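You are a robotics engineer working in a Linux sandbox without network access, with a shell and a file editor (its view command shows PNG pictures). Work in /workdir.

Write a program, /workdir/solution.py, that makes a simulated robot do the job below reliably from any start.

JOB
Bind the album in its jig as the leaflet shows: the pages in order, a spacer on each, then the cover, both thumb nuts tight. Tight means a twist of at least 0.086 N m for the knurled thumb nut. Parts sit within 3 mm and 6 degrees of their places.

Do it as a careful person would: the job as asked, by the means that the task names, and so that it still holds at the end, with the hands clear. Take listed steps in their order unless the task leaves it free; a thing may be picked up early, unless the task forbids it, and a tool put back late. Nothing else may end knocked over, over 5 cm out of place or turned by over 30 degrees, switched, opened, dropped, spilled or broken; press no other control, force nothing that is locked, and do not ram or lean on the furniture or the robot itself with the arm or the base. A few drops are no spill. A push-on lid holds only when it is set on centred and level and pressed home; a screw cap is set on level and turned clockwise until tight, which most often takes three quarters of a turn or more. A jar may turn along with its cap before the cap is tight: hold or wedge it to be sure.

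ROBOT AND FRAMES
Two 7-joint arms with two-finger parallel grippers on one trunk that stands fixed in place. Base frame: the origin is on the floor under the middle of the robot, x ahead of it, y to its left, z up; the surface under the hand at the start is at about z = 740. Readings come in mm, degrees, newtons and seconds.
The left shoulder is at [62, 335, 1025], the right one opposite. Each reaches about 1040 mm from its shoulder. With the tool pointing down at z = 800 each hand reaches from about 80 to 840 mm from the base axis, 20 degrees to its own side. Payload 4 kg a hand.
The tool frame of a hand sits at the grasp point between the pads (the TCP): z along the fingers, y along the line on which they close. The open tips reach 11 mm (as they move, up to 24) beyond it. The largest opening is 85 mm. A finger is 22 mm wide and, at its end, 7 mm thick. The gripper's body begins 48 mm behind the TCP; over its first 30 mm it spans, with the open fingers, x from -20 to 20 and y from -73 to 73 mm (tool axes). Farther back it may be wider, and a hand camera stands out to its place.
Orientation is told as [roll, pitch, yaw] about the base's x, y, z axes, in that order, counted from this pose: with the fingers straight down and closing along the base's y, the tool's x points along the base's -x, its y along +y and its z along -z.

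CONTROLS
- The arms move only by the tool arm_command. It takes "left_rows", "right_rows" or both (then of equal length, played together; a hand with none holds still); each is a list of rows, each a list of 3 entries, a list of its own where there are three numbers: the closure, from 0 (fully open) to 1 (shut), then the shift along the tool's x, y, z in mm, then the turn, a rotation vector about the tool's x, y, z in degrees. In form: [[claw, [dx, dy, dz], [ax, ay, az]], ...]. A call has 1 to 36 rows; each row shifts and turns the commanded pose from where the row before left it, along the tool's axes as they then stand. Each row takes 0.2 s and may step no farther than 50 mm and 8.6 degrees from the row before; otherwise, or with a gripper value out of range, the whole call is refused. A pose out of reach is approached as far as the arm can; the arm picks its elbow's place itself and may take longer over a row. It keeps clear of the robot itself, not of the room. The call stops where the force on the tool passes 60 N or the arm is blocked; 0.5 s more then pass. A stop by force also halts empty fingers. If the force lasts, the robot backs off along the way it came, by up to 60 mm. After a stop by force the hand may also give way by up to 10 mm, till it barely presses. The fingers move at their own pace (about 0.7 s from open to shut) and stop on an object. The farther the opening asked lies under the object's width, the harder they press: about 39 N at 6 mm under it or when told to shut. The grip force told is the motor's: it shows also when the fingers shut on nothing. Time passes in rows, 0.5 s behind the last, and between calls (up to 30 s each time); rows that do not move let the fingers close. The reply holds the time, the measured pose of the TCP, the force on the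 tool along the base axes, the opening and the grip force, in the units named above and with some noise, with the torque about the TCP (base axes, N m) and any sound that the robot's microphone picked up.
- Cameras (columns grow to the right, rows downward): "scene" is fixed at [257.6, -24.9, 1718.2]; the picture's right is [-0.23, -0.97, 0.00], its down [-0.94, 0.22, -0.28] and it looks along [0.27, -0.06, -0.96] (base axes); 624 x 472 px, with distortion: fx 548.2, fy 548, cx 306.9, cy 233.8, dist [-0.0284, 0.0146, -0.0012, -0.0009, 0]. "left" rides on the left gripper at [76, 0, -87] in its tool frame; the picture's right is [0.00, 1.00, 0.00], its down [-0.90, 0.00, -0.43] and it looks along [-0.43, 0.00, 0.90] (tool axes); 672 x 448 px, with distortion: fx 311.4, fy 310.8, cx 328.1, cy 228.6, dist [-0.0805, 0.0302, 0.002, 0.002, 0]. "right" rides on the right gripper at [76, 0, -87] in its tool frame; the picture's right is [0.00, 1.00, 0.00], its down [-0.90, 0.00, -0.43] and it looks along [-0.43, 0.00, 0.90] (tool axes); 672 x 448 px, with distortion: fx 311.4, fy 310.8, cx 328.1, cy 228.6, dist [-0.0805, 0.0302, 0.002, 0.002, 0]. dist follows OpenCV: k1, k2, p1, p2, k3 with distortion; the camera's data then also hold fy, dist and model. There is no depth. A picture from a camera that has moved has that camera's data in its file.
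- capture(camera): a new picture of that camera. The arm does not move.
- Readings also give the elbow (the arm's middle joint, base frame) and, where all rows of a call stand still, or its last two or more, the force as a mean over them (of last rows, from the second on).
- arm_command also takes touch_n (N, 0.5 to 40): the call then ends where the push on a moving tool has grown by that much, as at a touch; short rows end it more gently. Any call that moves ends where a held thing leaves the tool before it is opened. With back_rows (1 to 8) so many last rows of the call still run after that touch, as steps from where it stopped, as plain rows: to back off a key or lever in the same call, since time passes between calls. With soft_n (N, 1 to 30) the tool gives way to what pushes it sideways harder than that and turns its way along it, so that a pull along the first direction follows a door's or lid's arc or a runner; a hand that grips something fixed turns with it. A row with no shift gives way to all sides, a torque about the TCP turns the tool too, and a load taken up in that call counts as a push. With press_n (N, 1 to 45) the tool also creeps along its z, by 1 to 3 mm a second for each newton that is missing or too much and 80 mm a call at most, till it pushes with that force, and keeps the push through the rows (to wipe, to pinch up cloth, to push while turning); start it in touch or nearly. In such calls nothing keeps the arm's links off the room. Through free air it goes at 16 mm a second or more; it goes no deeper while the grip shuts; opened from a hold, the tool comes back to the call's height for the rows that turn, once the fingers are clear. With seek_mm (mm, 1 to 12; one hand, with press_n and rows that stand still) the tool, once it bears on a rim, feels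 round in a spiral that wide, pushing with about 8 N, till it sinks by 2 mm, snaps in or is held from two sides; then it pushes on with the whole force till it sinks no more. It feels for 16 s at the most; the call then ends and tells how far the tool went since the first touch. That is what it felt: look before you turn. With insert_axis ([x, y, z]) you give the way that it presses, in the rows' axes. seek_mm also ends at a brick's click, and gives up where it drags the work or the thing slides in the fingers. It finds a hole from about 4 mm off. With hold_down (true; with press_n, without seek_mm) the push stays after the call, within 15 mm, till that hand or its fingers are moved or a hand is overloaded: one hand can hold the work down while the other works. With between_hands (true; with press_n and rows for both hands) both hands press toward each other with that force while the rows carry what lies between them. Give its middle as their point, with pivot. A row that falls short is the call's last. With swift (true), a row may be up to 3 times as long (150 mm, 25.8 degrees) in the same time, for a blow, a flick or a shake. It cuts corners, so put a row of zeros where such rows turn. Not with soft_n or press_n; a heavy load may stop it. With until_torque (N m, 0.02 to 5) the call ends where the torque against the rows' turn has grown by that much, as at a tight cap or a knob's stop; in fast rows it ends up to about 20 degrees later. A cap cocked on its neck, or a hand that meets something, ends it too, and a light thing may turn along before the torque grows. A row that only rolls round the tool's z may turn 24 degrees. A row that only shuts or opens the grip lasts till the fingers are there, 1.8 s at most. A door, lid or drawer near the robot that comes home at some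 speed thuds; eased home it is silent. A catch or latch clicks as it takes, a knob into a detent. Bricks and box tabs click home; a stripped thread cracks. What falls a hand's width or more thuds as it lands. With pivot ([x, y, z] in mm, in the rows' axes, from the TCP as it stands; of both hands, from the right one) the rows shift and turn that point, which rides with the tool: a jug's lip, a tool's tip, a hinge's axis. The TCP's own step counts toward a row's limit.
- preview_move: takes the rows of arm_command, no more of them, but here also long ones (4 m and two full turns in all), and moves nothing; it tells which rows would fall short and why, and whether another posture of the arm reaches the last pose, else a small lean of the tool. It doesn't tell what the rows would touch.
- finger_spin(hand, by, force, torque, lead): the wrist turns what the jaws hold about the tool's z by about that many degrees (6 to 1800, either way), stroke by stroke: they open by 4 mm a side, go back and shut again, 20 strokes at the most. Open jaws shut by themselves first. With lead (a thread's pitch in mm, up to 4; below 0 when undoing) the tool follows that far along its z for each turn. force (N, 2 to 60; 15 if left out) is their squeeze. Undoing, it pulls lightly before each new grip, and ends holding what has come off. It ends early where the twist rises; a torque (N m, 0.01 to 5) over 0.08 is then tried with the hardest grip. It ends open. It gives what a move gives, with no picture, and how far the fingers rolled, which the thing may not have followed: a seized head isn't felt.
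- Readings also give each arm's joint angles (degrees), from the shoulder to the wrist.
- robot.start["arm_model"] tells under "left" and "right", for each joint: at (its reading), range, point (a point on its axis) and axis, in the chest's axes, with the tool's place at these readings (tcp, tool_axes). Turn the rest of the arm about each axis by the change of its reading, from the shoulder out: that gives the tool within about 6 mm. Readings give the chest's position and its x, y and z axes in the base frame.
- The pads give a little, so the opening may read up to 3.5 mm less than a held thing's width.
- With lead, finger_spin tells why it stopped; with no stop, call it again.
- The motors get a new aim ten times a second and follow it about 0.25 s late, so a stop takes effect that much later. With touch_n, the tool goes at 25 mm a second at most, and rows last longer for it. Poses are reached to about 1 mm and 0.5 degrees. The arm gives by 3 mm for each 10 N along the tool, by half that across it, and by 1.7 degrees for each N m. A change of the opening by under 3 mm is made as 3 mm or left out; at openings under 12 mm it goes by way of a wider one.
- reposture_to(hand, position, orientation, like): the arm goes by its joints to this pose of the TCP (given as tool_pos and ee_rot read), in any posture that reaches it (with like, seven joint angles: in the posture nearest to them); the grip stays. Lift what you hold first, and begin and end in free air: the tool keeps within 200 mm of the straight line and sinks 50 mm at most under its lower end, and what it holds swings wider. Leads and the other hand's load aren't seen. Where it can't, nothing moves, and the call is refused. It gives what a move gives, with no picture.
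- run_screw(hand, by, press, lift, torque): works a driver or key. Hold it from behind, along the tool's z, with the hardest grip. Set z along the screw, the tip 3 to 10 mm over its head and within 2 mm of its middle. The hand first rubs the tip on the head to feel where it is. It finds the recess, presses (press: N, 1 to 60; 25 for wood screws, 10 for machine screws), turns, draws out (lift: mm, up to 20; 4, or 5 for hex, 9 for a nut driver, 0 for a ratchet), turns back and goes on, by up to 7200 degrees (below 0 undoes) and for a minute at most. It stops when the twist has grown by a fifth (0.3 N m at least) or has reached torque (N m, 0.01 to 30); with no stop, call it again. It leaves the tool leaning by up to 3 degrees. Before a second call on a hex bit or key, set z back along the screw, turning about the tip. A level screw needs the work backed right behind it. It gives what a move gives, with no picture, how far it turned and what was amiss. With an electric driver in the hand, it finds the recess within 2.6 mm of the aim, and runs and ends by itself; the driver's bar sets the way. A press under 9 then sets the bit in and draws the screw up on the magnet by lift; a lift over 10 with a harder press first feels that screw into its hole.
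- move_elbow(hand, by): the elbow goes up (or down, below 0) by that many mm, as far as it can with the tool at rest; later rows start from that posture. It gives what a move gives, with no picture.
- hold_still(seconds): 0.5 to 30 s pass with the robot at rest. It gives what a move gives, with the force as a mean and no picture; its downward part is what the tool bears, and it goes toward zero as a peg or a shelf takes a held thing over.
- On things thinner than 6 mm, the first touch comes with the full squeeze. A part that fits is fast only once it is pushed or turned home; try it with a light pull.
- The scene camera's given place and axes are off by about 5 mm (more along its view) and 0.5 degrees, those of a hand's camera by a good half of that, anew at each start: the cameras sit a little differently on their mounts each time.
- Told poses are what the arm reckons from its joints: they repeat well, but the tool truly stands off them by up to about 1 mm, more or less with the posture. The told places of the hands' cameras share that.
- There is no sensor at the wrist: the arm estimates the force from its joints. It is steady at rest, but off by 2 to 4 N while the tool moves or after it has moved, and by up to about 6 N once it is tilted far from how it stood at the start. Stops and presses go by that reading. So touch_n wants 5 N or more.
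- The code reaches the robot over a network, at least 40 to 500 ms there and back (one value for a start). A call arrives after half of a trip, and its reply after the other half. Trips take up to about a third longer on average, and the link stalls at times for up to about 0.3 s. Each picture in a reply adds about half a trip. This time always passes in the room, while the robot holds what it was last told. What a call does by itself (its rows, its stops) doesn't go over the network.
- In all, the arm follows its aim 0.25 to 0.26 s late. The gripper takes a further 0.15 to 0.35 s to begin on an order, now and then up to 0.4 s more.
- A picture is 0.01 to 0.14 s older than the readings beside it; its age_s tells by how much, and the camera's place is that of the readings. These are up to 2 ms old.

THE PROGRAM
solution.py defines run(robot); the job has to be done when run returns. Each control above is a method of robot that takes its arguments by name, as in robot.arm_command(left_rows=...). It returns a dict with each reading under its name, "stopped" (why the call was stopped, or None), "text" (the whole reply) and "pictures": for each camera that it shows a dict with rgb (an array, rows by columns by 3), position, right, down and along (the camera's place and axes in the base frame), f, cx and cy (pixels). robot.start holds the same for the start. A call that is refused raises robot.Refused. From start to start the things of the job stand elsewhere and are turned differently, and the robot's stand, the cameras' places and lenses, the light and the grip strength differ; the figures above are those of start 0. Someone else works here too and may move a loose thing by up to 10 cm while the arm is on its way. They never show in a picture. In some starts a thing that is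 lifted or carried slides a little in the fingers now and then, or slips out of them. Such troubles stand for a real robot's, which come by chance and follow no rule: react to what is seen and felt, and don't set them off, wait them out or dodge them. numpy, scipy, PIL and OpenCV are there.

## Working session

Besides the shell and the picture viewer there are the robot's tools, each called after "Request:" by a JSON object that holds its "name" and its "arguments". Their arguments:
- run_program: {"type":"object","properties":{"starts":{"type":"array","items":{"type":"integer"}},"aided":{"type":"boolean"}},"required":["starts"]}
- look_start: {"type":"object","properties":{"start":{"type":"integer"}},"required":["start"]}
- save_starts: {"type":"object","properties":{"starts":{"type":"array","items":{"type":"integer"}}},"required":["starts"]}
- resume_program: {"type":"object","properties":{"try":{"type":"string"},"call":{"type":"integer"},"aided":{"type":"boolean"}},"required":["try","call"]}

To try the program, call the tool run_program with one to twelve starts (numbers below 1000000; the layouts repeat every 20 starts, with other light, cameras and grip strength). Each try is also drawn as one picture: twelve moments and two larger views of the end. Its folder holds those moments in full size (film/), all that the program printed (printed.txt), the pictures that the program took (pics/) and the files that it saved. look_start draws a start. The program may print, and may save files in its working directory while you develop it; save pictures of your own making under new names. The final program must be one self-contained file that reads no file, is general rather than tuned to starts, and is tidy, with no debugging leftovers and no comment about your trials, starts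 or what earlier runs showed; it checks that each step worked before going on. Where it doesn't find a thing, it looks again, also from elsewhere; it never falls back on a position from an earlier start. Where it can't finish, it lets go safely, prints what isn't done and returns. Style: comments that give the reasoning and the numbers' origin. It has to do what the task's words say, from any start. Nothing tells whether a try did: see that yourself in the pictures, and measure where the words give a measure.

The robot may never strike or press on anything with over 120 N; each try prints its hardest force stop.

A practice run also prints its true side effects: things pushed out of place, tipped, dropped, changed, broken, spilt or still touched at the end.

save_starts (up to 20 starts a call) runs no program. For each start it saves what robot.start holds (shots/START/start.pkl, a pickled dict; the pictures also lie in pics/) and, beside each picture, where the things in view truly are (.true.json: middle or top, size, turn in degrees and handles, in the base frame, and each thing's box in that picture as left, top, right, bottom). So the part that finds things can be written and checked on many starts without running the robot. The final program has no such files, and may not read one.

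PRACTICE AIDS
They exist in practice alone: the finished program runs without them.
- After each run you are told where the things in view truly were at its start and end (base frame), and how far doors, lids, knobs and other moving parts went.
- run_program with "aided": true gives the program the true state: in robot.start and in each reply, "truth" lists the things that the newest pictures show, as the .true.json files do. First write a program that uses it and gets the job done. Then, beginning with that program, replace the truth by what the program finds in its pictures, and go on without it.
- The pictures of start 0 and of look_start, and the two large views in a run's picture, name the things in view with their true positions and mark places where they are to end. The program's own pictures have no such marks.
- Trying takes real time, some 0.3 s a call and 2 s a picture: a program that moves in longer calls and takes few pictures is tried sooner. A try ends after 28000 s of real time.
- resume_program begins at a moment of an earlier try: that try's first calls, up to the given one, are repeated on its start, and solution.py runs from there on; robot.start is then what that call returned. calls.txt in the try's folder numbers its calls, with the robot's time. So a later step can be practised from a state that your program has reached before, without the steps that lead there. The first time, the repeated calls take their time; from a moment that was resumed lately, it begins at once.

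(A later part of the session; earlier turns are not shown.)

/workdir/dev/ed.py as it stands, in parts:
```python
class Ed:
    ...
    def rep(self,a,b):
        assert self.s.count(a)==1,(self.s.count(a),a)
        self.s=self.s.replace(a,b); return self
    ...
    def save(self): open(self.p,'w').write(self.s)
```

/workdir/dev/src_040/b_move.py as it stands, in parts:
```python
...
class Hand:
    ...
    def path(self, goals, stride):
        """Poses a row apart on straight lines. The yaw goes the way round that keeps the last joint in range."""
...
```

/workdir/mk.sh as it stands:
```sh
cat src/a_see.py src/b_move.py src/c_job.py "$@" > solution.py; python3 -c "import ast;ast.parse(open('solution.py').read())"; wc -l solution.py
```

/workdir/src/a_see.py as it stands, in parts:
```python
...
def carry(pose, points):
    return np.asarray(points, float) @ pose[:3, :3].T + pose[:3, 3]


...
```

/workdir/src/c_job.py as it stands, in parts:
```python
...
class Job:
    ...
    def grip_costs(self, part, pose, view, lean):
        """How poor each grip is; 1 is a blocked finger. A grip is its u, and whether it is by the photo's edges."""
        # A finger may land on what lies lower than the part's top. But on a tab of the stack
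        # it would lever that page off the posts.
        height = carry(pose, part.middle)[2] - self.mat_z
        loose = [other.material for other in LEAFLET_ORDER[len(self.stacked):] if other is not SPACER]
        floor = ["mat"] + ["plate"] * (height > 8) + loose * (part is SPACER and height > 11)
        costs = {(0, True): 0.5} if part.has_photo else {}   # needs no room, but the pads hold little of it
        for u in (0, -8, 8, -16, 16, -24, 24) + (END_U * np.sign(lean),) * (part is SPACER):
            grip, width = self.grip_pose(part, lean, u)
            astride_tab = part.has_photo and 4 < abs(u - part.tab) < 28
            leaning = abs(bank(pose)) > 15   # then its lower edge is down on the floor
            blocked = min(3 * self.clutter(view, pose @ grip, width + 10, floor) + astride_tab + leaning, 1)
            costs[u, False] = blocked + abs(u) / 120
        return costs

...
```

```bash
cd /workdir && sed -n 1,330p src/a_see.py
```

```text
"""Bind the album: pages, spacers and cover onto the two posts, then both thumb nuts.

Everything is found with the hand cameras: first roughly, by colour in a picture
flattened onto the table, then exactly, by fitting the thing's edges. Each step
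begins with a fresh look and is repeated till its result is seen and felt, which
also deals with things that were moved or have slipped from the fingers.

Lengths are in mm and angles in degrees; a pose is a 4 x 4 matrix in the base frame.
"""
from collections import namedtuple
from contextlib import suppress
from itertools import product

import cv2
import numpy as np
from scipy.spatial.transform import Rotation


# ---------------------------------------------------------------- geometry

inverse = np.linalg.inv


def shift(x=0.0, y=0.0, z=0.0):
    pose = np.eye(4)
    pose[:3, 3] = x, y, z
    return pose


def turn(x=0.0, y=0.0, z=0.0):
    """The pose that turns by this rotation vector."""
    pose = np.eye(4)
    pose[:3, :3] = Rotation.from_rotvec([x, y, z], degrees=True).as_matrix()
    return pose


def nudge(step):
    """The pose of three shifts and three turns."""
    return shift(*step[:3]) @ turn(*step[3:])


def step_between(a, b):
    """The three shifts and three turns that lead from one pose to the other."""
    step = inverse(a) @ b
    return np.r_[place(step), Rotation.from_matrix(step[:3, :3]).as_rotvec(degrees=True)]


def carry(pose, points):
    return np.asarray(points, float) @ pose[:3, :3].T + pose[:3, 3]


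def place(pose):
    return pose[:3, 3]


def heading(pose):
    return np.degrees(np.arctan2(pose[1, 0], pose[0, 0]))


def tilt(pose):
    return np.degrees(np.arccos(np.clip(pose[2, 2], -1, 1)))


def bank(pose):
    """How far a part leans about its long axis."""
    return np.degrees(np.arcsin(pose[2, 1]))


def level(position, yaw=0.0):
    return shift(*position) @ turn(z=yaw)


def unit(vectors):
    return vectors / np.maximum(np.linalg.norm(vectors, axis=-1, keepdims=True), 1e-9)


def half_turn(angle):
    """The same direction, counted from -180 to 180."""
    return (angle + 180) % 360 - 180


def apart(a, b):
    """Distance of two poses on the table's plane."""
    return np.linalg.norm(a[:2, 3] - b[:2, 3])


# ---------------------------------------------------------------- the things

# Colours are log ratios to the grey-blue mat, which cancels exposure and colour
# cast: (red - green, blue - green, green) as measured in pictures of many lights,
# then the spread of each. Brass mirrors its surroundings, hence its wide spread.
MATERIALS = {
    "mat": ((0.0, 0.0, 0.0), (0.04, 0.04, 0.15)),
    "plate": ((0.02, -0.02, -0.45), (0.04, 0.04, 0.15)),
    "pink": ((0.40, 0.0, 0.2), (0.06, 0.05, 0.15)),
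    "green": ((-0.13, -0.21, 0.52), (0.04, 0.05, 0.15)),
    "yellow": ((0.15, -0.68, 0.5), (0.05, 0.1, 0.12)),
    "teal": ((-0.55, -0.01, -0.24), (0.12, 0.06, 0.15)),
    "brown": ((0.37, -0.38, -0.27), (0.06, 0.05, 0.2)),
    "cream": ((0.11, -0.2, 0.5), (0.04, 0.07, 0.15)),
    "wood": ((0.21, -0.3, 0.25), (0.05, 0.05, 0.15)),
    "brass": ((0.26, -0.85, -0.2), (0.07, 0.2, 0.35)),
}


class Outline:
    """Points on the edges of something flat, with what lies inside of each.

    An edge weighs by the root of its length, so that two long edges alone (a rail)
    do not pass for a strip with ends and holes.
    """

    SPACING = 2.0

    def __init__(self):
        self.rows = []

    def line(self, a, b, z, wall, material):
        """An edge from a to b with the material on its left and a wall under it."""
        a, b = np.array(a, float), np.array(b, float)
        count = max(2, int(np.linalg.norm(b - a) / self.SPACING))
        du, dv = unit(b - a)
        for s in (np.arange(count) + 0.5) / count:
            self.rows.append(([*(a + s * (b - a)), z], [dv, -du, 0], wall, material, count ** -0.5))

    def hole(self, u, wall, material):
        count = 20
        for a in np.arange(count) * 2 * np.pi / count:
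            c, s = np.cos(a), np.sin(a)
            self.rows.append(([u + HOLE_RADIUS * c, HOLE_RADIUS * s, 0], [-c, -s, 0], wall, material, count ** -0.5))

    def edges(self, eye):
        """Points, tangents, outward normals, doubt (mm), materials and weights, as seen from eye.

        Where the wall under an edge shows, either of its rims may be the one that
        stands out, so the middle is taken and the wall's width counts as doubt.
        """
        points, normals, wall, materials, weights = (np.array(column) for column in zip(*self.rows))
        facing = np.maximum((unit(eye - points) * normals).sum(1), 0)
        points[:, 2] -= wall / 2 * (facing > 0)
        return points, np.cross([0, 0, 1], normals), normals, wall * facing / 2, materials, weights


def cylinder_edges(eye, u, radius, bottom, top):
    """The silhouette of an upright brass cylinder, in the form of Outline.edges."""
    toward = eye[:2] - [u, 0]
    bearing = np.arctan2(toward[1], toward[0])
    graze = np.arccos(min(1.0, radius / np.linalg.norm(toward)))
    rows = []
    for a in np.linspace(-np.pi, np.pi, max(16, int(5 * radius)), endpoint=False):
        normal = np.array([np.cos(bearing + a), np.sin(bearing + a), 0])
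        # Near side: the rim farther from the eye's height bounds the picture.
        for z, outward in ((top, 1), (bottom, -1)):
            if (abs(a) < graze) != (outward * (eye[2] - z) > 0):
                rows.append(([u, 0, z] + radius * normal, np.cross([0, 0, 1], normal),
                             normal + [0, 0, outward]))
    if graze > 0.3:
        for a in (bearing - graze, bearing + graze):
            normal = np.array([np.cos(a), np.sin(a), 0])
            for z in np.arange(bottom + 1, top, 2.0):
                rows.append(([u, 0, z] + radius * normal, [0, 0, 1], normal))
    points, tangents, normals = (np.array(column, float) for column in zip(*rows))
    return (points, tangents, normals, *(np.full(len(rows), value) for value in (0.1, "brass", len(rows) ** -0.5)))


def join_edges(*sets):
    return tuple(np.concatenate(column) for column in zip(*sets))


# Measured on close pictures and by touch. A part's frame lies on its top face,
# midway between its holes; u (x) runs along the spine and v (y) points off it.
POST_U = 36.0
HOLE_RADIUS = 3.0
POST_RADIUS = 2.4
POST_HEIGHT = 26.0      # over the back cover
BACK_OVER_MAT = 12.0
RAIL_OVER_MAT = 10.0
PHOTO_HEIGHT = 3.0
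PHOTO_V = (-43.0, -11.0)   # with 1 mm to spare, as a finger may catch the page's edge at -46 instead
NUT_RADIUS = 9.0
NUT_HEIGHT = 12.0


class Part:
    """A page, a spacer or the cover: a flat piece with two holes.

    It reaches from -half to half in u, and from low to 8 in v. A page has a photo, and
    at u = tab a tab of 26 by 8 on its free edge; the cover has a band along its spine.
    """

    def __init__(self, name, material, thickness, half=58.0, low=-46.0, tab=None, band=None, holes=(-POST_U, POST_U)):
        self.name, self.material, self.thickness = name, material, thickness
        self.half, self.low, self.high, self.tab = half, low, 8.0, tab
        self.symmetric = low == -self.high
        self.has_photo = tab is not None
        spine = band or material
        self.outline = outline = Outline()
        r = 3.0   # the corners are rounded
        high = self.high

        def edge(a, b, inside):
            outline.line(a, b, 0, thickness, inside)

        edge((half - r, high), (r - half, high), spine)
        for u in holes:
            outline.hole(u, thickness, spine)
        ends = [(low + r, -10, material), (-8, high - r, band)] if band else [(low + r, high - r, material)]
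        for v0, v1, inside in ends:
            edge((half, v0), (half, v1), inside)
            edge((-half, v1), (-half, v0), inside)
        # Patches (material, u0, u1, v0, v1) make the template of the rough search.
        if self.has_photo:
            edge((r - half, low), (tab - 14, low), material)
            edge((tab + 14, low), (half - r, low), material)
            edge((tab - 10, low - 8), (tab + 10, low - 8), material)
            self.patches = [(material, -half, half, -11, high), (material, tab - 13, tab + 13, low - 8, low),
                            (material, -half, -44, low, high), (material, 44, half, low, high)]
        else:
            edge((r - half, low), (half - r, low), material)
            self.patches = [(spine, -half, half, -8, high)]
        if band:
            self.patches += [(material, -half, -34, low, -9), (material, 34, half, low, -9)]
        self.box = (-half, half, low - 8 * self.has_photo, high)
        self.corners = [(u, v, -thickness) for u in (-half, half) for v in (low, high)]
        self.middle = np.array([0, (low + high) / 2, 0])

    def edges(self, eye):
        return self.outline.edges(eye)

    def span(self, u):
        """From where to where in v the fingers meet the part when they stand at u."""
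        on_tab = self.has_photo and abs(u - self.tab) < 24
        return self.low - 8 * on_tab, self.high


class Jig:
    """The plate with its corner brackets, and the back cover with the posts; its frame is a part's."""

    name = "jig"
    symmetric = False
    middle = np.array([0, -19.0, 0])
    box = (-75, 75, -78, 40)
    patches = [("cream", -56, 56, -44, 6), ("plate", -75, 75, 17, 40), ("plate", -75, 75, -78, -55)]

    def __init__(self):
        self.outline = outline = Outline()
        # One quarter, measured on close pictures, is mirrored about the plate's middle at v = -19.
        for su in (-1, 1):
            for sv in (-1, 1):
                def edge(a, b, z, wall, material):
                    ends = [(su * u, sv * v - 19) for u, v in (a, b)]
                    outline.line(*ends[::su * sv], z, wall, material)
                edge((75.8, 0), (75.8, 58), -3.5, 9, "plate")
                edge((74, 59.7), (0, 59.7), -3.5, 9, "plate")
                edge((65.5, 9), (65.5, 33), -0.5, 3, "wood")
                edge((64, 34.5), (40, 34.5), -0.5, 3, "wood")
                edge((58, 0), (58, 6), 0, 3, "cream")
                edge((36, 27), (0, 27), 0, 3, "cream")

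    def edges(self, eye):
        return join_edges(self.outline.edges(eye),
                          *(cylinder_edges(eye, u, POST_RADIUS, 0, POST_HEIGHT - 1.5) for u in (-POST_U, POST_U)))


class Nut:
    """A thumb nut; its frame lies in its middle, z along its axis."""

    name = "nut"
    symmetric = True
    box = (-9, 9, -9, 9)
    patches = [("brass", -7, 7, -7, 7)]


JIG, NUT = Jig(), Nut()
PINK = Part("pink page", "pink", 2.0, tab=36.0)
GREEN = Part("green page", "green", 2.0, tab=0.0)
YELLOW = Part("yellow page", "yellow", 2.0, tab=-36.0)
SPACER = Part("spacer", "brown", 3.0, half=56.0, low=-8.0)
COVER = Part("cover", "teal", 3.0, band="brown")
ALBUM = Part("album", "teal", 3.0, band="brown", holes=())   # the cover with nuts over its holes
LEAFLET_ORDER = (PINK, SPACER, GREEN, SPACER, YELLOW, SPACER, COVER)


# ---------------------------------------------------------------- seeing

def fingertip(opening):
    """How far the tips reach beyond the TCP: they swing on 57 mm links, 11 to 24.3 mm."""
    return np.sqrt(57.15 ** 2 - (opening / 2 - 5.6) ** 2) - 32.85


def log_colour(rgb):
    """(red - green, blue - green, green) in logs; the 8 tames the grain of dark pixels."""
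    r, g, b = np.moveaxis(np.log(np.asarray(rgb, np.float32) + 8), -1, 0)
    return np.stack([r - g, b - g, g], -1)


Match = namedtuple("Match", "points pixels across doubt weights due")
Blob = namedtuple("Blob", "middle length width heading")


def plane(middle, half, cell):
    """Points on a level grid that reaches half cells either way."""
    steps = np.arange(-half, half + 1) * cell
    return np.stack(np.meshgrid(steps, steps, [0.0], indexing="ij"), -1)[:, :, 0] + middle


def camera_pose(picture):
    pose = shift(*picture["position"])
    axes = np.array([picture["right"], picture["down"], picture["along"]], float).T
    pose[:3, :3] = Rotation.from_matrix(axes).as_matrix()
    return pose


class View:
    """One picture of a hand camera. mount is that camera's error on its hand, shared by its views."""

    def __init__(self, picture, camera_in_tool, opening, mount):
        self.rgb = cv2.GaussianBlur(picture["rgb"].astype(np.float32), (0, 0), 0.7)
        self.focal = np.array([picture["f"], picture.get("fy", picture["f"])])
        self.centre = np.array([picture["cx"], picture["cy"]])
        self.distortion = np.array(picture.get("dist", np.zeros(5)), float)
        self.told, self.mount = camera_pose(picture), mount
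        self.tool = self.told @ inverse(camera_in_tool)
        self.free = self.past_fingers(opening)
        self.colours = log_colour(self.rgb)
        self.mat = self.mat_colour()
        self.likeness = self.material_maps()

    def camera(self, mount=None):
        return self.told @ nudge(self.mount if mount is None else mount)
```

```bash
cd /workdir && python3 - <<'E'
import sys; sys.path.insert(0,'dev')
from ed import Ed
e=Ed('src/c_job.py')
e.rep("height = carry(pose, part.middle)[2] - self.mat_z\n        loose","height = float(carry(pose, part.middle)[2] - self.mat_z)\n        loose")
e.save()
E
sh mk.sh dev/debug.py; cat dev/t41.py; cat dev/drop.py; cat dev/debug.py
```

```text
1519 solution.py
"""nominal grip costs over the logged normal runs"""
import pickle,sys,glob,numpy as np
for f in 'a_see','b_move','c_job': exec(open(f'src/{f}.py').read())
np.set_printoptions(precision=2,suppress=True,linewidth=200)
R=[]
for d in sorted(glob.glob('runs/03[46]_start*'))[int(sys.argv[1])::2]:
    L=pickle.load(open(d+'/log.pkl','rb')); done=set()
    for a in L:
        if a['by']!='inspect_part' or a['n']>6 or a['n'] in done: continue
        done.add(a['n']); part=LEAFLET_ORDER[a['n']]
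        job=Job.__new__(Job); job.jig=a['jig']; job.stacked=list(LEAFLET_ORDER[:a['n']]); job.failed_grips=[]
        V=View(a['pic'],a['cit'],a['width'],a['mount'])
        c=carry(a['tool'],[0,0,55]); c[2]=job.jig[2,3]
        S=job.sight(V,part,c,60)
        if not S: continue
        pose,sh=job.fit_part(V,part,S[0][1])
        lean=round(180-tilt(a['tool'])); ok=job.is_as_laid_out(part,pose)
        pose=level(place(pose),heading(pose))
        C=job.grip_costs(part,pose,V,lean); k=min(C,key=C.get)
        R.append(C[k])
        if C[k]>.3 or k!=(0,False) or not ok: print(d[5:],part.name,lean,k,np.array(list(C.values())),ok,'%.2f'%sh)
print(np.percentile(R,[50,90,99,100]),len(R))

# ======== forced drops (development only)
RNG = []
DONE = set()
def _rng(job):
    if not RNG: RNG.append(np.random.default_rng(int(abs(np.sum(job.robot.start['pictures']['left']['rgb'].astype(np.int64)))) + SEED))
    return RNG[0]
SEED = 0
def _drop(job, hand, goal, what):
    r = _rng(job)
    s = 1.0 if r.random() < 0.15 else r.uniform(0.1, 1.0)
    a = hand.pose
    mid = shift(*(s * (place(goal) - place(a)))) @ a if s < 1 else shift(*r.normal(0, 2, 2)) @ goal
    steps = hand.steps_through([mid], 35)
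    moving = s < 1 and len(steps) > 2 and r.random() < 0.5
    say('   FORCED DROP', what, 's %.2f' % s, 'moving' if moving else 'still', _six(mid @ hand.load))
    load, width = hand.load, hand.load_width
    if moving:
        hand.play(steps[:-2]); hand.load = None; hand.asked = width + 8; hand.play(steps[-2:] + STILL)
    else:
        hand.play(steps + STILL); hand.load = None; hand.asked = width + 8; hand.play(STILL)
    hand.load = load
    raise Setback('forced drop')
_thread = Job.thread_on_posts
def thread(self, hand, part):
    key = len(self.stacked)
    if key not in DONE:
        DONE.add(key)
        self.see_in_hand(hand, part)
        _drop(self, hand, at_height(self.jig, self.post_top + 8 + part.thickness) @ inverse(hand.load), part.name)
    return _thread(self, hand, part)
Job.thread_on_posts = thread
_bind = Job.bind
def bind(self):
    self.insist(self.find_jig); self.insist(self.calibrate_left)
    for part in LEAFLET_ORDER:
        self.insist(self.stack, part)
Job.bind = bind


# ======== development wrapper (not part of the final program)
import pickle, traceback, time as _time
np.set_printoptions(precision=2, suppress=True, linewidth=200)
LOG = []; JOB = []
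def _six(T): return np.r_[place(T), Rotation.from_matrix(T[:3, :3]).as_rotvec(degrees=True)]
_out = open('trace.txt', 'w')
def say(*a): print(*a, file=_out, flush=True)
def _fmt(x):
    if isinstance(x, np.ndarray): return str(_six(x) if x.shape == (4, 4) else x)
    if isinstance(x, tuple): return '(' + ' '.join(_fmt(i) for i in x if not isinstance(i, (View, Hand))) + ')'
    if isinstance(x, float): return '%.2f' % x
    return str(getattr(x, 'name', x if not isinstance(x, (View, list)) else ''))
def _wrap(cls, name, args=True):
    f = getattr(cls, name)
    def g(self, *a, **k):
        try: r = f(self, *a, **k)
        except Exception as e:
            say('%.0f' % JOB[0].right.readings['t'], name, 'RAISED', e); raise
        say('%.0f' % JOB[0].right.readings['t'], name, _fmt(a) if args else '', '->', _fmt(r), *(['load', _fmt(h.load)] for h in (JOB[0].left, JOB[0].right) if h.load is not None)); return r
    setattr(cls, name, g)
for _n in 'find_jig calibrate_left survey inspect_part inspect_nut pick_part push see_in_hand thread_on_posts is_home feel_height stack pick_nut gauge_nut set_nut_on_post run_down tighten fasten lay_down seat_album leave'.split():
    if hasattr(Job, _n): _wrap(Job, _n, _n in ('inspect_part', 'inspect_nut', 'stack', 'feel_height', 'run_down', 'tighten'))
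_note = Hand.note
def note(self, r):
    s = _note(self, r)
    if 'fingers rolled' in r['text']: say('   spin', [l for l in r['text'].split('\n') if 'rolled' in l or 'sound' in l], bool(s))
    elif 'sound' in r['text'] or 'heard' in r['text']: say('   SOUND', [l for l in r['text'].split('\n') if 'sound' in l or 'heard' in l])
    if s: say('   stop', self.name, s[:90], self.reading('tool_pos'), self.reading('ft_force'), self.reading('moment'), self.reading('width'))
    return s
Hand.note = note
def look(self):
    r = self.robot.capture(camera=self.name); pic = r['pictures'][self.name]
    LOG.append(dict(t=self.readings['t'], hand=self.name, pic=pic, tool=self.pose, cit=self.camera_in_tool, load=self.load, width=self.reading('width'), mount=self.mount.copy(), truth=r.get('truth'),
                    jig=JOB[0].jig, n=len(JOB[0].stacked), by=traceback.extract_stack()[-2].name))
    say('   look', len(LOG) - 1, self.name, [round(q) for q in self.reading('joint angles')])
    return View(pic, self.camera_in_tool, self.reading('width'), self.mount)
Hand.look = look
_fit = fit
def fit(views, shape, *a, **k):
    r = _fit(views, shape, *a, **k)
    if k.get('calibrate'): say('   calib', _six(r[0]), '%.2f' % r[1], views[0].mount)
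    else: say('   fit', shape.name, _six(r[0]), '%.2f' % r[1])
    return r
_cg = Job.grip_costs
def cg(self, part, pose, *a):
    r = _cg(self, part, pose, *a); say('   costs', [round(float(x), 1) for x in r.values()]); return r
Job.grip_costs = cg
_grip = Hand.grip
def grip(self, pose, width):
    a = (inverse(pose) @ self.pose @ shift(z=fingertip(width)))[:3, 3]; f = self.reading('ft_force'); w = self.reading('width')
    try: _grip(self, pose, width)
    finally: say('   GRIP tips', a.round(1), 'F', f, 'w', w, '->', self.reading('width'), 'of', width, 'F', self.reading('ft_force'))
Hand.grip = grip
_blob = View.brass_blob
def blob(self, near):
    b = _blob(self, near); say('   blob', b and '%s %.1f %.1f %.0f' % b); return b
View.brass_blob = blob
_move = Hand.move
def move(self, *goals, **k):
    t = self.readings['t']
    try: _move(self, *goals, **k)
    except Setback as e:
        say('   MOVE FAILED', e, 'goal', _six(goals[-1]), 'at', _six(self.pose), 'miss %.1f' % self.miss(goals[-1]), self.reading('joint angles')); raise
Hand.move = move
_init = Job.__init__
def init(self, robot): _init(self, robot); JOB.append(self)
Job.__init__ = init
_run = run
def run(robot):
    t0 = _time.time()
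    try: _run(robot)
    finally:
        pickle.dump(LOG, open('log.pkl', 'wb')); say('real s', _time.time() - t0)
```

```bash
cd /workdir && (timeout 550 python3 dev/t41.py 0 > /tmp/t0.txt 2>&1 & timeout 550 python3 dev/t41.py 1 > /tmp/t1.txt 2>&1; wait); tail -n 20 /tmp/t0.txt /tmp/t1.txt
```

```text
==> /tmp/t0.txt <==
[0.   0.01 0.04 0.05] 83

==> /tmp/t1.txt <==
[0.   0.   0.01 0.03] 84
```

```bash
cd /workdir && cp -r src dev/src_042 && sh mk.sh dev/debug.py dev/drop.py
```

```text
1557 solution.py
```

Request:
{"name": "run_program", "arguments": {"starts": [0,1,2,3,4,5,6,7,8,9,10,11], "aided": true}}

```text
start 0: the program ran to its end; ended at 481 s after 308 calls; force stops 0; side effects: none; picture: runs/043_start0/film.png
truly, at the start (base frame, mm): pink album page middle [520.0, -302.0, 760.0], turned -88.0 degrees; spacer strip middle [520.0, 117.0, 759.0], turned -90.0 degrees; green album page middle [520.0, 191.0, 760.0], turned -92.0 degrees; spacer strip middle [520.0, 270.0, 759.0], turned -90.0 degrees; yellow album page middle [520.0, 44.0, 760.0], turned -89.0 degrees; spacer strip middle [520.0, -378.0, 759.0], turned -90.0 degrees; front cover middle [520.0, -205.0, 759.0], turned -91.0 degrees; knurled thumb nut middle [380.0, 63.0, 754.0], turned 29.0 degrees; knurled thumb nut middle [434.0, -274.0, 754.0], turned 7.0 degrees; back cover middle [520.0, -80.0, 771.0], turned -90.0 degrees; album project board middle [480.0, -80.0, 750.0], turned -90.0 degrees
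truly, at the end (base frame, mm): pink album page middle [521.0, -83.0, 762.0], turned -90.0 degrees; green album page middle [522.0, -83.0, 767.0], turned -89.0 degrees; spacer strip middle [520.0, -60.0, 773.0], turned -90.0 degrees; yellow album page middle [521.0, -83.0, 772.0], turned -90.0 degrees; front cover middle [521.0, -79.0, 776.0], turned -90.0 degrees; knurled thumb nut middle [380.0, 63.0, 754.0], turned 29.0 degrees; knurled thumb nut middle [434.0, -274.0, 754.0], turned 7.0 degrees
Trying again: forced drop.
Trying again: forced drop.
Trying again: forced drop.
Trying again: forced drop.
Trying again: forced drop.
Trying again: forced drop.
Trying again: forced drop.
The album is bound.

start 1: the program ran to its end; ended at 446 s after 253 calls; force stops 0; side effects: none; picture: runs/043_start1/film.png
truly, at the start (base frame, mm): pink album page middle [470.0, -302.0, 760.0], turned -88.0 degrees; spacer strip middle [470.0, 117.0, 759.0], turned -90.0 degrees; green album page middle [470.0, 191.0, 760.0], turned -92.0 degrees; spacer strip middle [470.0, 270.0, 759.0], turned -90.0 degrees; yellow album page middle [470.0, 44.0, 760.0], turned -89.0 degrees; spacer strip middle [470.0, -378.0, 759.0], turned -90.0 degrees; front cover middle [470.0, -205.0, 759.0], turned -91.0 degrees; knurled thumb nut middle [351.0, -121.0, 754.0], turned 127.0 degrees; knurled thumb nut middle [384.0, -345.0, 754.0], turned -26.0 degrees; back cover middle [470.0, -80.0, 771.0], turned -90.0 degrees; album project board middle [430.0, -80.0, 750.0], turned -90.0 degrees; album leaflet middle [732.0, -90.0, 873.0], turned -94.0 degrees
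truly, at the end (base frame, mm): pink album page middle [406.0, -86.0, 762.0], turned -87.0 degrees; spacer strip middle [370.0, -6.0, 749.0], turned 94.0 degrees; green album page middle [398.0, 189.0, 760.0], turned -90.0 degrees; spacer strip middle [395.0, 268.0, 759.0], turned -88.0 degrees; yellow album page middle [402.0, 37.0, 760.0], turned -86.0 degrees; spacer strip middle [420.0, -378.0, 759.0], turned -87.0 degrees; front cover middle [412.0, -206.0, 759.0], turned -88.0 degrees; knurled thumb nut middle [290.0, -127.0, 754.0], turned 129.0 degrees; knurled thumb nut middle [333.0, -349.0, 754.0], turned -23.0 degrees
Trying again: forced drop.
Trying again: forced drop.
Trying again: a finger came down on something.
Trying again: a finger came down on something.
Trying again: a finger came down on something.
Trying again: the right arm did not get there (out of reach).
Trying again: a finger came down on something.
Trying again: a finger came down on something.
Trying again: the right arm did not get there (out of reach).
Trying again: a finger came down on something.
Trying again: a finger came down on something.
Trying again: the right arm did not get there (out of reach).
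Trying again: a finger came down on something.
Stopped, as a step failed too often. Not done: spacer, green page, spacer, yellow page, spacer, cover, thumb nut, thumb nut.

start 2: the program ran to its end; ended at 608 s after 364 calls; force stops 0; side effects: none; picture: runs/043_start2/film.png
truly, at the start (base frame, mm): pink album page middle [620.0, -352.0, 760.0], turned -88.0 degrees; spacer strip middle [620.0, 67.0, 759.0], turned -90.0 degrees; green album page middle [620.0, 141.0, 760.0], turned -92.0 degrees; spacer strip middle [620.0, 220.0, 759.0], turned -90.0 degrees; yellow album page middle [620.0, -6.0, 760.0], turned -89.0 degrees; spacer strip middle [620.0, -428.0, 759.0], turned -90.0 degrees; front cover middle [620.0, -255.0, 759.0], turned -91.0 degrees; knurled thumb nut middle [461.0, -55.0, 754.0], turned -172.0 degrees; knurled thumb nut middle [688.0, -479.0, 754.0], turned 35.0 degrees; album project board middle [580.0, -130.0, 750.0], turned -90.0 degrees; back cover middle [620.0, -130.0, 771.0], turned -90.0 degrees
truly, at the end (base frame, mm): pink album page middle [620.0, -135.0, 762.0], turned -90.0 degrees; green album page middle [621.0, -135.0, 767.0], turned -90.0 degrees; spacer strip middle [620.0, -111.0, 773.0], turned -90.0 degrees; yellow album page middle [620.0, -134.0, 772.0], turned -90.0 degrees; front cover middle [621.0, -131.0, 776.0], turned -90.0 degrees; knurled thumb nut middle [461.0, -55.0, 754.0], turned -172.0 degrees; knurled thumb nut middle [688.0, -479.0, 754.0], turned 35.0 degrees
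Trying again: forced drop.
Trying again: forced drop.
Trying again: forced drop.
Trying again: forced drop.
Trying again: forced drop.
Trying again: forced drop.
Trying again: the right arm did not get there (out of reach).
Trying again: the right arm did not get there (out of reach).
Trying again: forced drop.
The album is bound.

start 3: the program ran to its end; ended at 401 s after 243 calls; force stops 0; side effects: none; picture: runs/043_start3/film.png
truly, at the start (base frame, mm): pink album page middle [520.0, -352.0, 760.0], turned -88.0 degrees; spacer strip middle [520.0, 67.0, 759.0], turned -90.0 degrees; green album page middle [520.0, 141.0, 760.0], turned -92.0 degrees; spacer strip middle [520.0, 220.0, 759.0], turned -90.0 degrees; yellow album page middle [520.0, -6.0, 760.0], turned -89.0 degrees; spacer strip middle [520.0, -428.0, 759.0], turned -90.0 degrees; front cover middle [520.0, -255.0, 759.0], turned -91.0 degrees; knurled thumb nut middle [435.0, -356.0, 754.0], turned -171.0 degrees; knurled thumb nut middle [400.0, -427.0, 754.0], turned 98.0 degrees; back cover middle [520.0, -130.0, 771.0], turned -90.0 degrees; album project board middle [480.0, -130.0, 750.0], turned -90.0 degrees; album leaflet middle [834.0, -123.0, 873.0], turned -77.0 degrees
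truly, at the end (base frame, mm): pink album page middle [442.0, -144.0, 762.0], turned -85.0 degrees; spacer strip middle [404.0, -71.0, 749.0], turned 99.0 degrees; green album page middle [420.0, 130.0, 760.0], turned -87.0 degrees; spacer strip middle [414.0, 209.0, 759.0], turned -85.0 degrees; yellow album page middle [431.0, -16.0, 760.0], turned -84.0 degrees; spacer strip middle [469.0, -436.0, 759.0], turned -85.0 degrees; front cover middle [454.0, -264.0, 759.0], turned -86.0 degrees; knurled thumb nut middle [379.0, -372.0, 754.0], turned -165.0 degrees; knurled thumb nut middle [351.0, -445.0, 754.0], turned 103.0 degrees
Trying again: forced drop.
Trying again: forced drop.
Trying again: a finger came down on something.
Trying again: a finger came down on something.
Trying again: a finger came down on something.
Trying again: a finger came down on something.
Trying again: a finger came down on something.
Trying again: a finger came down on something.
Trying again: a finger came down on something.
Trying again: a finger came down on something.
Trying again: a finger came down on something.
Trying again: a finger came down on something.
Trying again: a finger came down on something.
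Trying again: a finger came down on something.
Trying again: a finger came down on something.
Trying again: a finger came down on something.
Stopped, as a step failed too often. Not done: spacer, green page, spacer, yellow page, spacer, cover, thumb nut, thumb nut.

start 4: the program ran to its end; ended at 605 s after 349 calls; force stops 0; side effects: none; picture: runs/043_start4/film.png
truly, at the start (base frame, mm): pink album page middle [520.0, -352.0, 760.0], turned -88.0 degrees; spacer strip middle [520.0, 67.0, 759.0], turned -90.0 degrees; green album page middle [520.0, 141.0, 760.0], turned -92.0 degrees; spacer strip middle [520.0, 220.0, 759.0], turned -90.0 degrees; yellow album page middle [520.0, -6.0, 760.0], turned -89.0 degrees; spacer strip middle [520.0, -428.0, 759.0], turned -90.0 degrees; front cover middle [520.0, -255.0, 759.0], turned -91.0 degrees; knurled thumb nut middle [358.0, -245.0, 754.0], turned -23.0 degrees; knurled thumb nut middle [335.0, -360.0, 754.0], turned -172.0 degrees; back cover middle [520.0, -130.0, 771.0], turned -90.0 degrees; album project board middle [480.0, -130.0, 750.0], turned -90.0 degrees
truly, at the end (base frame, mm): pink album page middle [519.0, -134.0, 762.0], turned -90.0 degrees; spacer strip middle [519.0, -110.0, 763.0], turned -90.0 degrees; green album page middle [519.0, -134.0, 767.0], turned -90.0 degrees; spacer strip middle [519.0, -110.0, 773.0], turned -90.0 degrees; yellow album page middle [519.0, -133.0, 772.0], turned -90.0 degrees; front cover middle [519.0, -130.0, 776.0], turned -90.0 degrees; knurled thumb nut middle [358.0, -245.0, 754.0], turned -23.0 degrees; knurled thumb nut middle [335.0, -360.0, 754.0], turned -172.0 degrees
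Trying again: forced drop.
Trying again: forced drop.
Trying again: forced drop.
Trying again: forced drop.
Trying again: forced drop.
Trying again: forced drop.
Trying again: a finger came down on something.
Trying again: forced drop.
The album is bound.

start 5: the program ran to its end; ended at 960 s after 584 calls; force stops 0; side effects: none; picture: runs/043_start5/film.png
truly, at the start (base frame, mm): pink album page middle [670.0, -402.0, 760.0], turned -88.0 degrees; spacer strip middle [670.0, 17.0, 759.0], turned -90.0 degrees; green album page middle [670.0, 91.0, 760.0], turned -92.0 degrees; spacer strip middle [670.0, 170.0, 759.0], turned -90.0 degrees; yellow album page middle [670.0, -56.0, 760.0], turned -89.0 degrees; spacer strip middle [670.0, -478.0, 759.0], turned -90.0 degrees; front cover middle [670.0, -305.0, 759.0], turned -91.0 degrees; knurled thumb nut middle [530.0, -264.0, 754.0], turned 6.0 degrees; knurled thumb nut middle [552.0, -69.0, 754.0], turned 53.0 degrees; album project board middle [630.0, -180.0, 750.0], turned -90.0 degrees; back cover middle [670.0, -180.0, 771.0], turned -90.0 degrees
truly, at the end (base frame, mm): pink album page middle [671.0, -183.0, 762.0], turned -90.0 degrees; green album page middle [671.0, -184.0, 767.0], turned -90.0 degrees; spacer strip middle [671.0, -160.0, 771.0], turned -90.0 degrees; yellow album page middle [670.0, -56.0, 760.0], turned -90.0 degrees; spacer strip middle [671.0, -171.0, 771.0], turned 90.0 degrees; front cover middle [670.0, -305.0, 759.0], turned -91.0 degrees; knurled thumb nut middle [530.0, -264.0, 754.0], turned 6.0 degrees; knurled thumb nut middle [552.0, -69.0, 754.0], turned 53.0 degrees
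Trying again: forced drop.
Trying again: forced drop.
Trying again: forced drop.
Trying again: forced drop.
Trying again: a finger came down on something.
Trying again: the fingers do not hold it.
Trying again: the fingers do not hold it.
Trying again: the fingers do not hold it.
Trying again: the fingers do not hold it.
Trying again: the fingers do not hold it.
Trying again: the fingers do not hold it.
Trying again: the fingers do not hold it.
Trying again: the fingers do not hold it.
Trying again: the fingers do not hold it.
Trying again: the fingers do not hold it.
Trying again: the fingers do not hold it.
Trying again: the fingers do not hold it.
Trying again: the fingers do not hold it.
Trying again: the fingers do not hold it.
Trying again: the fingers do not hold it.
Trying again: the fingers do not hold it.
Trying again: the fingers do not hold it.
Stopped, as a step failed too often. Not done: spacer, yellow page, spacer, cover, thumb nut, thumb nut.

start 6: the program ran to its end; ended at 2929 s after 2182 calls; force stops 0; side effects: none; picture: runs/043_start6/film.png
truly, at the start (base frame, mm): pink album page middle [670.0, -302.0, 760.0], turned -88.0 degrees; spacer strip middle [670.0, 117.0, 759.0], turned -90.0 degrees; green album page middle [670.0, 191.0, 760.0], turned -92.0 degrees; spacer strip middle [670.0, 270.0, 759.0], turned -90.0 degrees; yellow album page middle [670.0, 44.0, 760.0], turned -89.0 degrees; spacer strip middle [670.0, -378.0, 759.0], turned -90.0 degrees; front cover middle [670.0, -205.0, 759.0], turned -91.0 degrees; knurled thumb nut middle [583.0, 78.0, 754.0], turned -156.0 degrees; knurled thumb nut middle [501.0, -237.0, 754.0], turned -41.0 degrees; album project board middle [630.0, -80.0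, 750.0], turned -90.0 degrees; back cover middle [670.0, -80.0, 771.0], turned -90.0 degrees
truly, at the end (base frame, mm): pink album page middle [659.0, -89.0, 762.0], turned -92.0 degrees; green album page middle [660.0, -89.0, 767.0], turned -91.0 degrees; spacer strip middle [668.0, 264.0, 759.0], turned -92.0 degrees; yellow album page middle [661.0, 39.0, 760.0], turned -90.0 degrees; spacer strip middle [538.0, -60.0, 754.0], turned -90.0 degrees; front cover middle [654.0, -211.0, 759.0], turned -93.0 degrees; knurled thumb nut middle [576.0, 75.0, 754.0], turned -158.0 degrees; knurled thumb nut middle [485.0, -238.0, 754.0], turned -42.0 degrees
Trying again: forced drop.
Trying again: forced drop.
Trying again: a finger came down on something.
Trying again: forced drop.
Trying again: forced drop.
Trying again: the fingers do not hold it.
Trying again: the spacer does not go over the posts.
Trying again: the spacer does not go over the posts.
Trying again: the spacer does not go over the posts.
Trying again: the spacer does not go over the posts.
Trying again: the spacer does not go over the posts.
Trying again: the spacer does not go over the posts.
Trying again: the spacer does not go over the posts.
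Trying again: the spacer does not go over the posts.
Trying again: the spacer does not go over the posts.
Trying again: the spacer does not go over the posts.
Trying again: the spacer does not go over the posts.
Trying again: the spacer does not go over the posts.
Trying again: the spacer does not go over the posts.
Trying again: the spacer does not go over the posts.
Trying again: the spacer does not go over the posts.
Trying again: the spacer does not go over the posts.
Trying again: the spacer does not go over the posts.
Stopped, as a step failed too often. Not done: spacer, yellow page, spacer, cover, thumb nut, thumb nut.

start 7: the program ran to its end; ended at 429 s after 291 calls; force stops 0; side effects: none; picture: runs/043_start7/film.png
truly, at the start (base frame, mm): pink album page middle [520.0, -352.0, 760.0], turned -88.0 degrees; spacer strip middle [520.0, 67.0, 759.0], turned -90.0 degrees; green album page middle [520.0, 141.0, 760.0], turned -92.0 degrees; spacer strip middle [520.0, 220.0, 759.0], turned -90.0 degrees; yellow album page middle [520.0, -6.0, 760.0], turned -89.0 degrees; spacer strip middle [520.0, -428.0, 759.0], turned -90.0 degrees; front cover middle [520.0, -255.0, 759.0], turned -91.0 degrees; knurled thumb nut middle [396.0, -187.0, 754.0], turned 61.0 degrees; knurled thumb nut middle [330.0, -267.0, 754.0], turned -122.0 degrees; back cover middle [520.0, -130.0, 771.0], turned -90.0 degrees; album project board middle [480.0, -130.0, 750.0], turned -90.0 degrees; album leaflet middle [818.0, -237.0, 873.0], turned -90.0 degrees
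truly, at the end (base frame, mm): pink album page middle [520.0, -133.0, 762.0], turned -90.0 degrees; spacer strip middle [520.0, -110.0, 763.0], turned -90.0 degrees; green album page middle [520.0, -133.0, 767.0], turned -90.0 degrees; spacer strip middle [521.0, -110.0, 773.0], turned -90.0 degrees; yellow album page middle [521.0, -134.0, 772.0], turned -90.0 degrees; front cover middle [521.0, -130.0, 776.0], turned -90.0 degrees; knurled thumb nut middle [317.0, -186.0, 754.0], turned 72.0 degrees; knurled thumb nut middle [330.0, -267.0, 754.0], turned -122.0 degrees
Trying again: forced drop.
Trying again: forced drop.
Trying again: forced drop.
Trying again: forced drop.
Trying again: forced drop.
Trying again: forced drop.
Trying again: forced drop.
The album is bound.

start 8: the program ran to its end; ended at 494 s after 289 calls; force stops 0; side effects: none; picture: runs/043_start8/film.png
truly, at the start (base frame, mm): pink album page middle [670.0, -302.0, 760.0], turned -88.0 degrees; spacer strip middle [670.0, 117.0, 759.0], turned -90.0 degrees; green album page middle [670.0, 191.0, 760.0], turned -92.0 degrees; spacer strip middle [670.0, 270.0, 759.0], turned -90.0 degrees; yellow album page middle [670.0, 44.0, 760.0], turned -89.0 degrees; spacer strip middle [670.0, -378.0, 759.0], turned -90.0 degrees; front cover middle [670.0, -205.0, 759.0], turned -91.0 degrees; knurled thumb nut middle [546.0, -144.0, 754.0], turned -8.0 degrees; knurled thumb nut middle [517.0, -42.0, 754.0], turned -128.0 degrees; album project board middle [630.0, -80.0, 750.0], turned -90.0 degrees; back cover middle [670.0, -80.0, 771.0], turned -90.0 degrees
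truly, at the end (base frame, mm): pink album page middle [670.0, -83.0, 762.0], turned -90.0 degrees; green album page middle [669.0, -83.0, 767.0], turned -90.0 degrees; spacer strip middle [669.0, -61.0, 773.0], turned -90.0 degrees; yellow album page middle [670.0, -84.0, 772.0], turned -90.0 degrees; front cover middle [669.0, -79.0, 776.0], turned -90.0 degrees; knurled thumb nut middle [546.0, -144.0, 754.0], turned -8.0 degrees; knurled thumb nut middle [517.0, -42.0, 754.0], turned -128.0 degrees
Trying again: forced drop.
Trying again: forced drop.
Trying again: forced drop.
Trying again: forced drop.
Trying again: forced drop.
Trying again: forced drop.
Trying again: forced drop.
The album is bound.

start 9: the program ran to its end; ended at 554 s after 391 calls; force stops 0; side effects: none; picture: runs/043_start9/film.png
truly, at the start (base frame, mm): pink album page middle [520.0, -352.0, 760.0], turned -88.0 degrees; spacer strip middle [520.0, 67.0, 759.0], turned -90.0 degrees; green album page middle [520.0, 141.0, 760.0], turned -92.0 degrees; spacer strip middle [520.0, 220.0, 759.0], turned -90.0 degrees; yellow album page middle [520.0, -6.0, 760.0], turned -89.0 degrees; spacer strip middle [520.0, -428.0, 759.0], turned -90.0 degrees; front cover middle [520.0, -255.0, 759.0], turned -91.0 degrees; knurled thumb nut middle [407.0, -436.0, 754.0], turned -164.0 degrees; knurled thumb nut middle [306.0, -225.0, 749.0], turned -86.0 degrees; back cover middle [520.0, -130.0, 771.0], turned -90.0 degrees; album leaflet middle [789.0, -112.0, 873.0], turned -84.0 degrees; album project board middle [480.0, -130.0, 750.0], turned -90.0 degrees
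truly, at the end (base frame, mm): pink album page middle [520.0, -133.0, 762.0], turned -90.0 degrees; spacer strip middle [520.0, -109.0, 763.0], turned -90.0 degrees; green album page middle [520.0, -132.0, 767.0], turned -90.0 degrees; yellow album page middle [519.0, -134.0, 772.0], turned -90.0 degrees; front cover middle [519.0, -129.0, 776.0], turned -90.0 degrees; knurled thumb nut middle [407.0, -436.0, 754.0], turned -164.0 degrees; knurled thumb nut middle [306.0, -225.0, 749.0], turned -86.0 degrees
Trying again: forced drop.
Trying again: forced drop.
Trying again: forced drop.
Trying again: forced drop.
Trying again: a finger came down on something.
Trying again: a finger came down on something.
Trying again: the fingers do not hold it.
Trying again: forced drop.
Trying again: forced drop.
Trying again: forced drop.
The album is bound.

start 10: the program ran to its end; ended at 413 s after 275 calls; force stops 0; side effects: none; picture: runs/043_start10/film.png
truly, at the start (base frame, mm): pink album page middle [520.0, -302.0, 760.0], turned -88.0 degrees; spacer strip middle [520.0, 117.0, 759.0], turned -90.0 degrees; green album page middle [520.0, 191.0, 760.0], turned -92.0 degrees; spacer strip middle [520.0, 270.0, 759.0], turned -90.0 degrees; yellow album page middle [520.0, 44.0, 760.0], turned -89.0 degrees; spacer strip middle [520.0, -378.0, 759.0], turned -90.0 degrees; front cover middle [520.0, -205.0, 759.0], turned -91.0 degrees; knurled thumb nut middle [344.0, -96.0, 754.0], turned -141.0 degrees; knurled thumb nut middle [414.0, -8.0, 754.0], turned 83.0 degrees; back cover middle [520.0, -80.0, 771.0], turned -90.0 degrees; album project board middle [480.0, -80.0, 750.0], turned -90.0 degrees
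truly, at the end (base frame, mm): pink album page middle [519.0, -83.0, 762.0], turned -90.0 degrees; spacer strip middle [519.0, -61.0, 764.0], turned -90.0 degrees; green album page middle [519.0, -84.0, 767.0], turned -90.0 degrees; yellow album page middle [519.0, -84.0, 772.0], turned -90.0 degrees; front cover middle [519.0, -80.0, 776.0], turned -90.0 degrees; knurled thumb nut middle [344.0, -96.0, 754.0], turned -141.0 degrees; knurled thumb nut middle [369.0, 27.0, 754.0], turned 56.0 degrees
Trying again: forced drop.
Trying again: forced drop.
Trying again: the fingers do not hold it.
Trying again: forced drop.
Trying again: forced drop.
Trying again: the fingers do not hold it.
Trying again: forced drop.
Trying again: forced drop.
The album is bound.

start 11: the program ran to its end; ended at 503 s after 341 calls; force stops 0; side effects: none; picture: runs/043_start11/film.png
truly, at the start (base frame, mm): pink album page middle [520.0, -402.0, 760.0], turned -88.0 degrees; spacer strip middle [520.0, 17.0, 759.0], turned -90.0 degrees; green album page middle [520.0, 91.0, 760.0], turned -92.0 degrees; spacer strip middle [520.0, 170.0, 759.0], turned -90.0 degrees; yellow album page middle [520.0, -56.0, 760.0], turned -89.0 degrees; spacer strip middle [520.0, -478.0, 759.0], turned -90.0 degrees; front cover middle [520.0, -305.0, 759.0], turned -91.0 degrees; knurled thumb nut middle [373.0, -47.0, 754.0], turned 152.0 degrees; knurled thumb nut middle [324.0, -408.0, 754.0], turned -24.0 degrees; album project board middle [480.0, -180.0, 750.0], turned -90.0 degrees; back cover middle [520.0, -180.0, 771.0], turned -90.0 degrees
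truly, at the end (base frame, mm): pink album page middle [519.0, -185.0, 762.0], turned -91.0 degrees; spacer strip middle [519.0, -162.0, 763.0], turned -90.0 degrees; green album page middle [519.0, -184.0, 767.0], turned -90.0 degrees; yellow album page middle [519.0, -185.0, 772.0], turned -90.0 degrees; spacer strip middle [519.0, -161.0, 769.0], turned -90.0 degrees; front cover middle [520.0, -180.0, 776.0], turned -90.0 degrees; knurled thumb nut middle [373.0, -47.0, 754.0], turned 152.0 degrees; knurled thumb nut middle [324.0, -408.0, 754.0], turned -24.0 degrees
Trying again: forced drop.
Trying again: forced drop.
Trying again: forced drop.
Trying again: forced drop.
Trying again: forced drop.
Trying again: the fingers do not hold it.
Trying again: forced drop.
Trying again: a finger came down on something.
Trying again: a finger came down on something.
Trying again: the fingers do not hold it.
Trying again: forced drop.
The album is bound.
```

```bash
cd /workdir && cat dev/tr.sh; for s in 1 3; do echo == $s; grep -v -e "fit " -e "look " runs/043_start$s/trace.txt | awk '/FORCED DROP spacer/{f=1} f' | head -34 | cut -c1-230; done
```

```text
#!/bin/sh
# compact trace: run dir, from time, to time
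grep -v "^   fit\|is_home  -> False\|see_in_hand\|stack RAISED\|stack (.*False\|feel_height\|is_home" runs/$1/trace.txt | awk -v a=$2 -v b=$3 '{ if ($1+0>0) t=$1+0; if (t>=a && t<=b) print }' | sed 's/: the force on the tool changed by as much as was asked; the//; s/stopped in //; s/(right hand)//; s/(left hand)//; s/inspect_part.*->/insp/; s/^ *look \([0-9]*\) .*/L\1/; s/stop [a-z]* row [0-9]* *\(\[[^]]*\]\).*/touch \1/; s/stop .*the held thing left.*/LEFT/; s/\(\.[0-9]\)[0-9]/\1/g; s/  */ /g; s/RAISED the fingers do not hold it/NOHOLD/; s/^[0-9]* choose_grip *-> /grip/; s/\[.load.*//' | tr '\n' ' ' | sed 's/ \(L[0-9]* L[0-9]* \)/\n\1/g; s/  */ /g' | cut -c1-330; echo
== 1
   FORCED DROP spacer s 0.82 moving [469.95 -28.11 796.14   0.28  -0.08  -0.2 ]
151 stack RAISED forced drop
158 inspect_part (spacer [469.91 -27.41 757.07   0.38  -0.08  -0.2 ] True) -> ([469.03  -1.92 749.71  -0.     0.22   0.62])
163 inspect_part (spacer [469.03  -1.92 749.71  -0.     0.22   0.62] True) -> ([469.22  -2.33 750.64  -0.     0.08   0.61])
163 is_home  -> False
   costs [0.1, 0.2, 0.4, 0.7, 0.8, 1.2, 0.9, 0.5]
   stop right stopped in row 3 (right hand): the force on the tool changed by as much as was asked; the  [465.9, -2.3, 781.7] [-0.8, 0.0, 1.3] [-0.11, -0.19, -0.13] 26.8
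169 pick_part RAISED a finger came down on something
169 stack RAISED a finger came down on something
175 inspect_part (spacer [469.22  -2.33 750.64  -0.     0.08   0.61] True) -> ([469.16  -2.35 751.08   0.    -0.06   0.6 ])
175 is_home  -> False
   costs [0.1, 0.2, 0.4, 0.7, 0.9, 1.2, 0.9, 0.5]
   stop right stopped in row 3 (right hand): the force on the tool changed by as much as was asked; the  [457.0, -1.8, 781.6] [-1.3, 0.1, 1.3] [-0.25, -0.05, -0.03] 26.5
181 pick_part RAISED a finger came down on something
181 stack RAISED a finger came down on something
187 inspect_part (spacer [469.16  -2.35 751.08   0.    -0.06   0.6 ] True) -> ([469.21  -2.43 750.73   0.    -0.02   0.59])
187 is_home  -> False
   costs [0.1, 0.2, 0.4, 0.7, 0.8, 1.2, 0.9, 0.5]
   stop right stopped in row 12 (right hand): the force on the tool changed by as much as was asked; the [502.2, 3.8, 771.6] [-0.8, 0.2, -1.0] [0.01, -0.27, -0.07] 0.0
198 push  -> None
198 stack (spacer) -> False
203 inspect_part (spacer [442.47  -2.92 750.73   0.     0.     0.59] True) -> ([433.7   -3.74 750.9    0.    -0.22   1.34])
203 is_home  -> False
   costs [1.0, 1.1, 1.1, 1.1, 0.7, 1.1, 0.3, 1.0]
   stop right stopped in row 3 (right hand): the force on the tool changed by as much as was asked; the  [453.6, -2.6, 781.8] [-1.2, -1.9, 1.3] [0.09, -0.23, -0.02] 26.0
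209 pick_part RAISED a finger came down on something
209 stack RAISED a finger came down on something
216 inspect_part (spacer [433.7   -3.74 750.9    0.    -0.22   1.34] True) -> ([433.56  -3.71 751.78  -0.     0.03   1.32])
216 is_home  -> False
   costs [1.0, 1.1, 1.1, 1.1, 0.6, 0.9, 0.3, 1.1]
   stop right stopped in row 5 (right hand): the force on the tool changed by as much as was asked; the  [499.3, 3.3, 771.5] [-0.4, -0.4, -1.5] [0.01, -0.2, 0.03] 0.0
225 push  -> None
225 stack (spacer) -> False
230 inspect_part (spacer [429.92  -3.99 751.78   0.     0.     1.32] True) -> ([430.56  -4.09 750.99   0.    -0.07   1.52])
== 3
   FORCED DROP spacer s 0.59 moving [520.15 -37.5  797.42   0.04  -0.11   0.38]
150 stack RAISED forced drop
157 inspect_part (spacer [520.33 -37.14 757.96   0.14  -0.11   0.38] True) -> ([520.94 -56.48 751.41   0.01  -0.33   3.67])
161 inspect_part (spacer [520.94 -56.48 751.41   0.01  -0.33   3.67] True) -> ([521.52 -56.62 751.7    0.01  -0.43   3.76])
161 is_home  -> False
   costs [0.2, 0.5, 0.4, 0.8, 0.6, 1.2, 0.7, 0.5]
   stop right stopped in row 3 (right hand): the force on the tool changed by as much as was asked; the  [518.6, -56.9, 782.4] [-0.7, 0.5, 3.8] [-0.29, 0.04, 0.12] 26.0
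166 pick_part RAISED a finger came down on something
166 stack RAISED a finger came down on something
172 inspect_part (spacer [521.52 -56.62 751.7    0.01  -0.43   3.76] True) -> ([521.62 -56.52 752.26   0.01  -0.19   3.73])
172 is_home  -> False
   costs [0.3, 0.5, 0.4, 0.9, 0.6, 1.2, 0.7, 0.5]
   stop right stopped in row 3 (right hand): the force on the tool changed by as much as was asked; the  [525.8, -56.0, 782.5] [-2.6, -1.0, 2.2] [-0.06, -0.14, 0.12] 26.3
178 pick_part RAISED a finger came down on something
178 stack RAISED a finger came down on something
184 inspect_part (spacer [521.62 -56.52 752.26   0.01  -0.19   3.73] True) -> ([521.34 -56.76 751.99   0.01  -0.16   3.72])
184 is_home  -> False
   costs [0.3, 0.5, 0.4, 0.8, 0.6, 1.2, 0.6, 0.5]
   stop right stopped in row 13 (right hand): the force on the tool changed by as much as was asked; the [551.1, -49.2, 772.5] [-1.2, 0.2, 1.3] [-0.13, -0.09, 0.15] 0.0
194 push  -> None
194 stack (spacer) -> False
199 inspect_part (spacer [492.57 -58.93 751.99   0.     0.     3.72] True) -> ([481.28 -60.33 752.07   0.01  -0.27   4.62])
199 is_home  -> False
   costs [0.7, 0.6, 0.7, 0.5, 0.6, 0.5, 0.5, 0.8]
   stop right stopped in row 6 (right hand): the force on the tool changed by as much as was asked; the  [540.6, -49.8, 772.3] [-1.1, 0.5, 1.1] [-0.26, -0.1, 0.02] 0.0
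208 push  -> None
208 stack (spacer) -> False
214 inspect_part (spacer [473.3  -60.89 751.86   0.     0.     4.62] True) -> ([471.03 -61.52 752.6    0.01  -0.22   5.1 ])
214 is_home  -> False
   costs [0.6, 0.6, 0.5, 0.6, 0.4, 0.5, 0.3, 0.8]
   stop right stopped in row 3 (right hand): the force on the tool changed by as much as was asked; the  [491.6, -59.4, 782.6] [-2.2, 1.0, 2.5] [-0.32, -0.1, 0.13] 26.0
219 pick_part RAISED a finger came down on something
219 stack RAISED a finger came down on something
225 inspect_part (spacer [471.03 -61.52 752.6    0.01  -0.22   5.1 ] True) -> ([470.79 -61.75 751.33   0.    -0.1    5.09])
```

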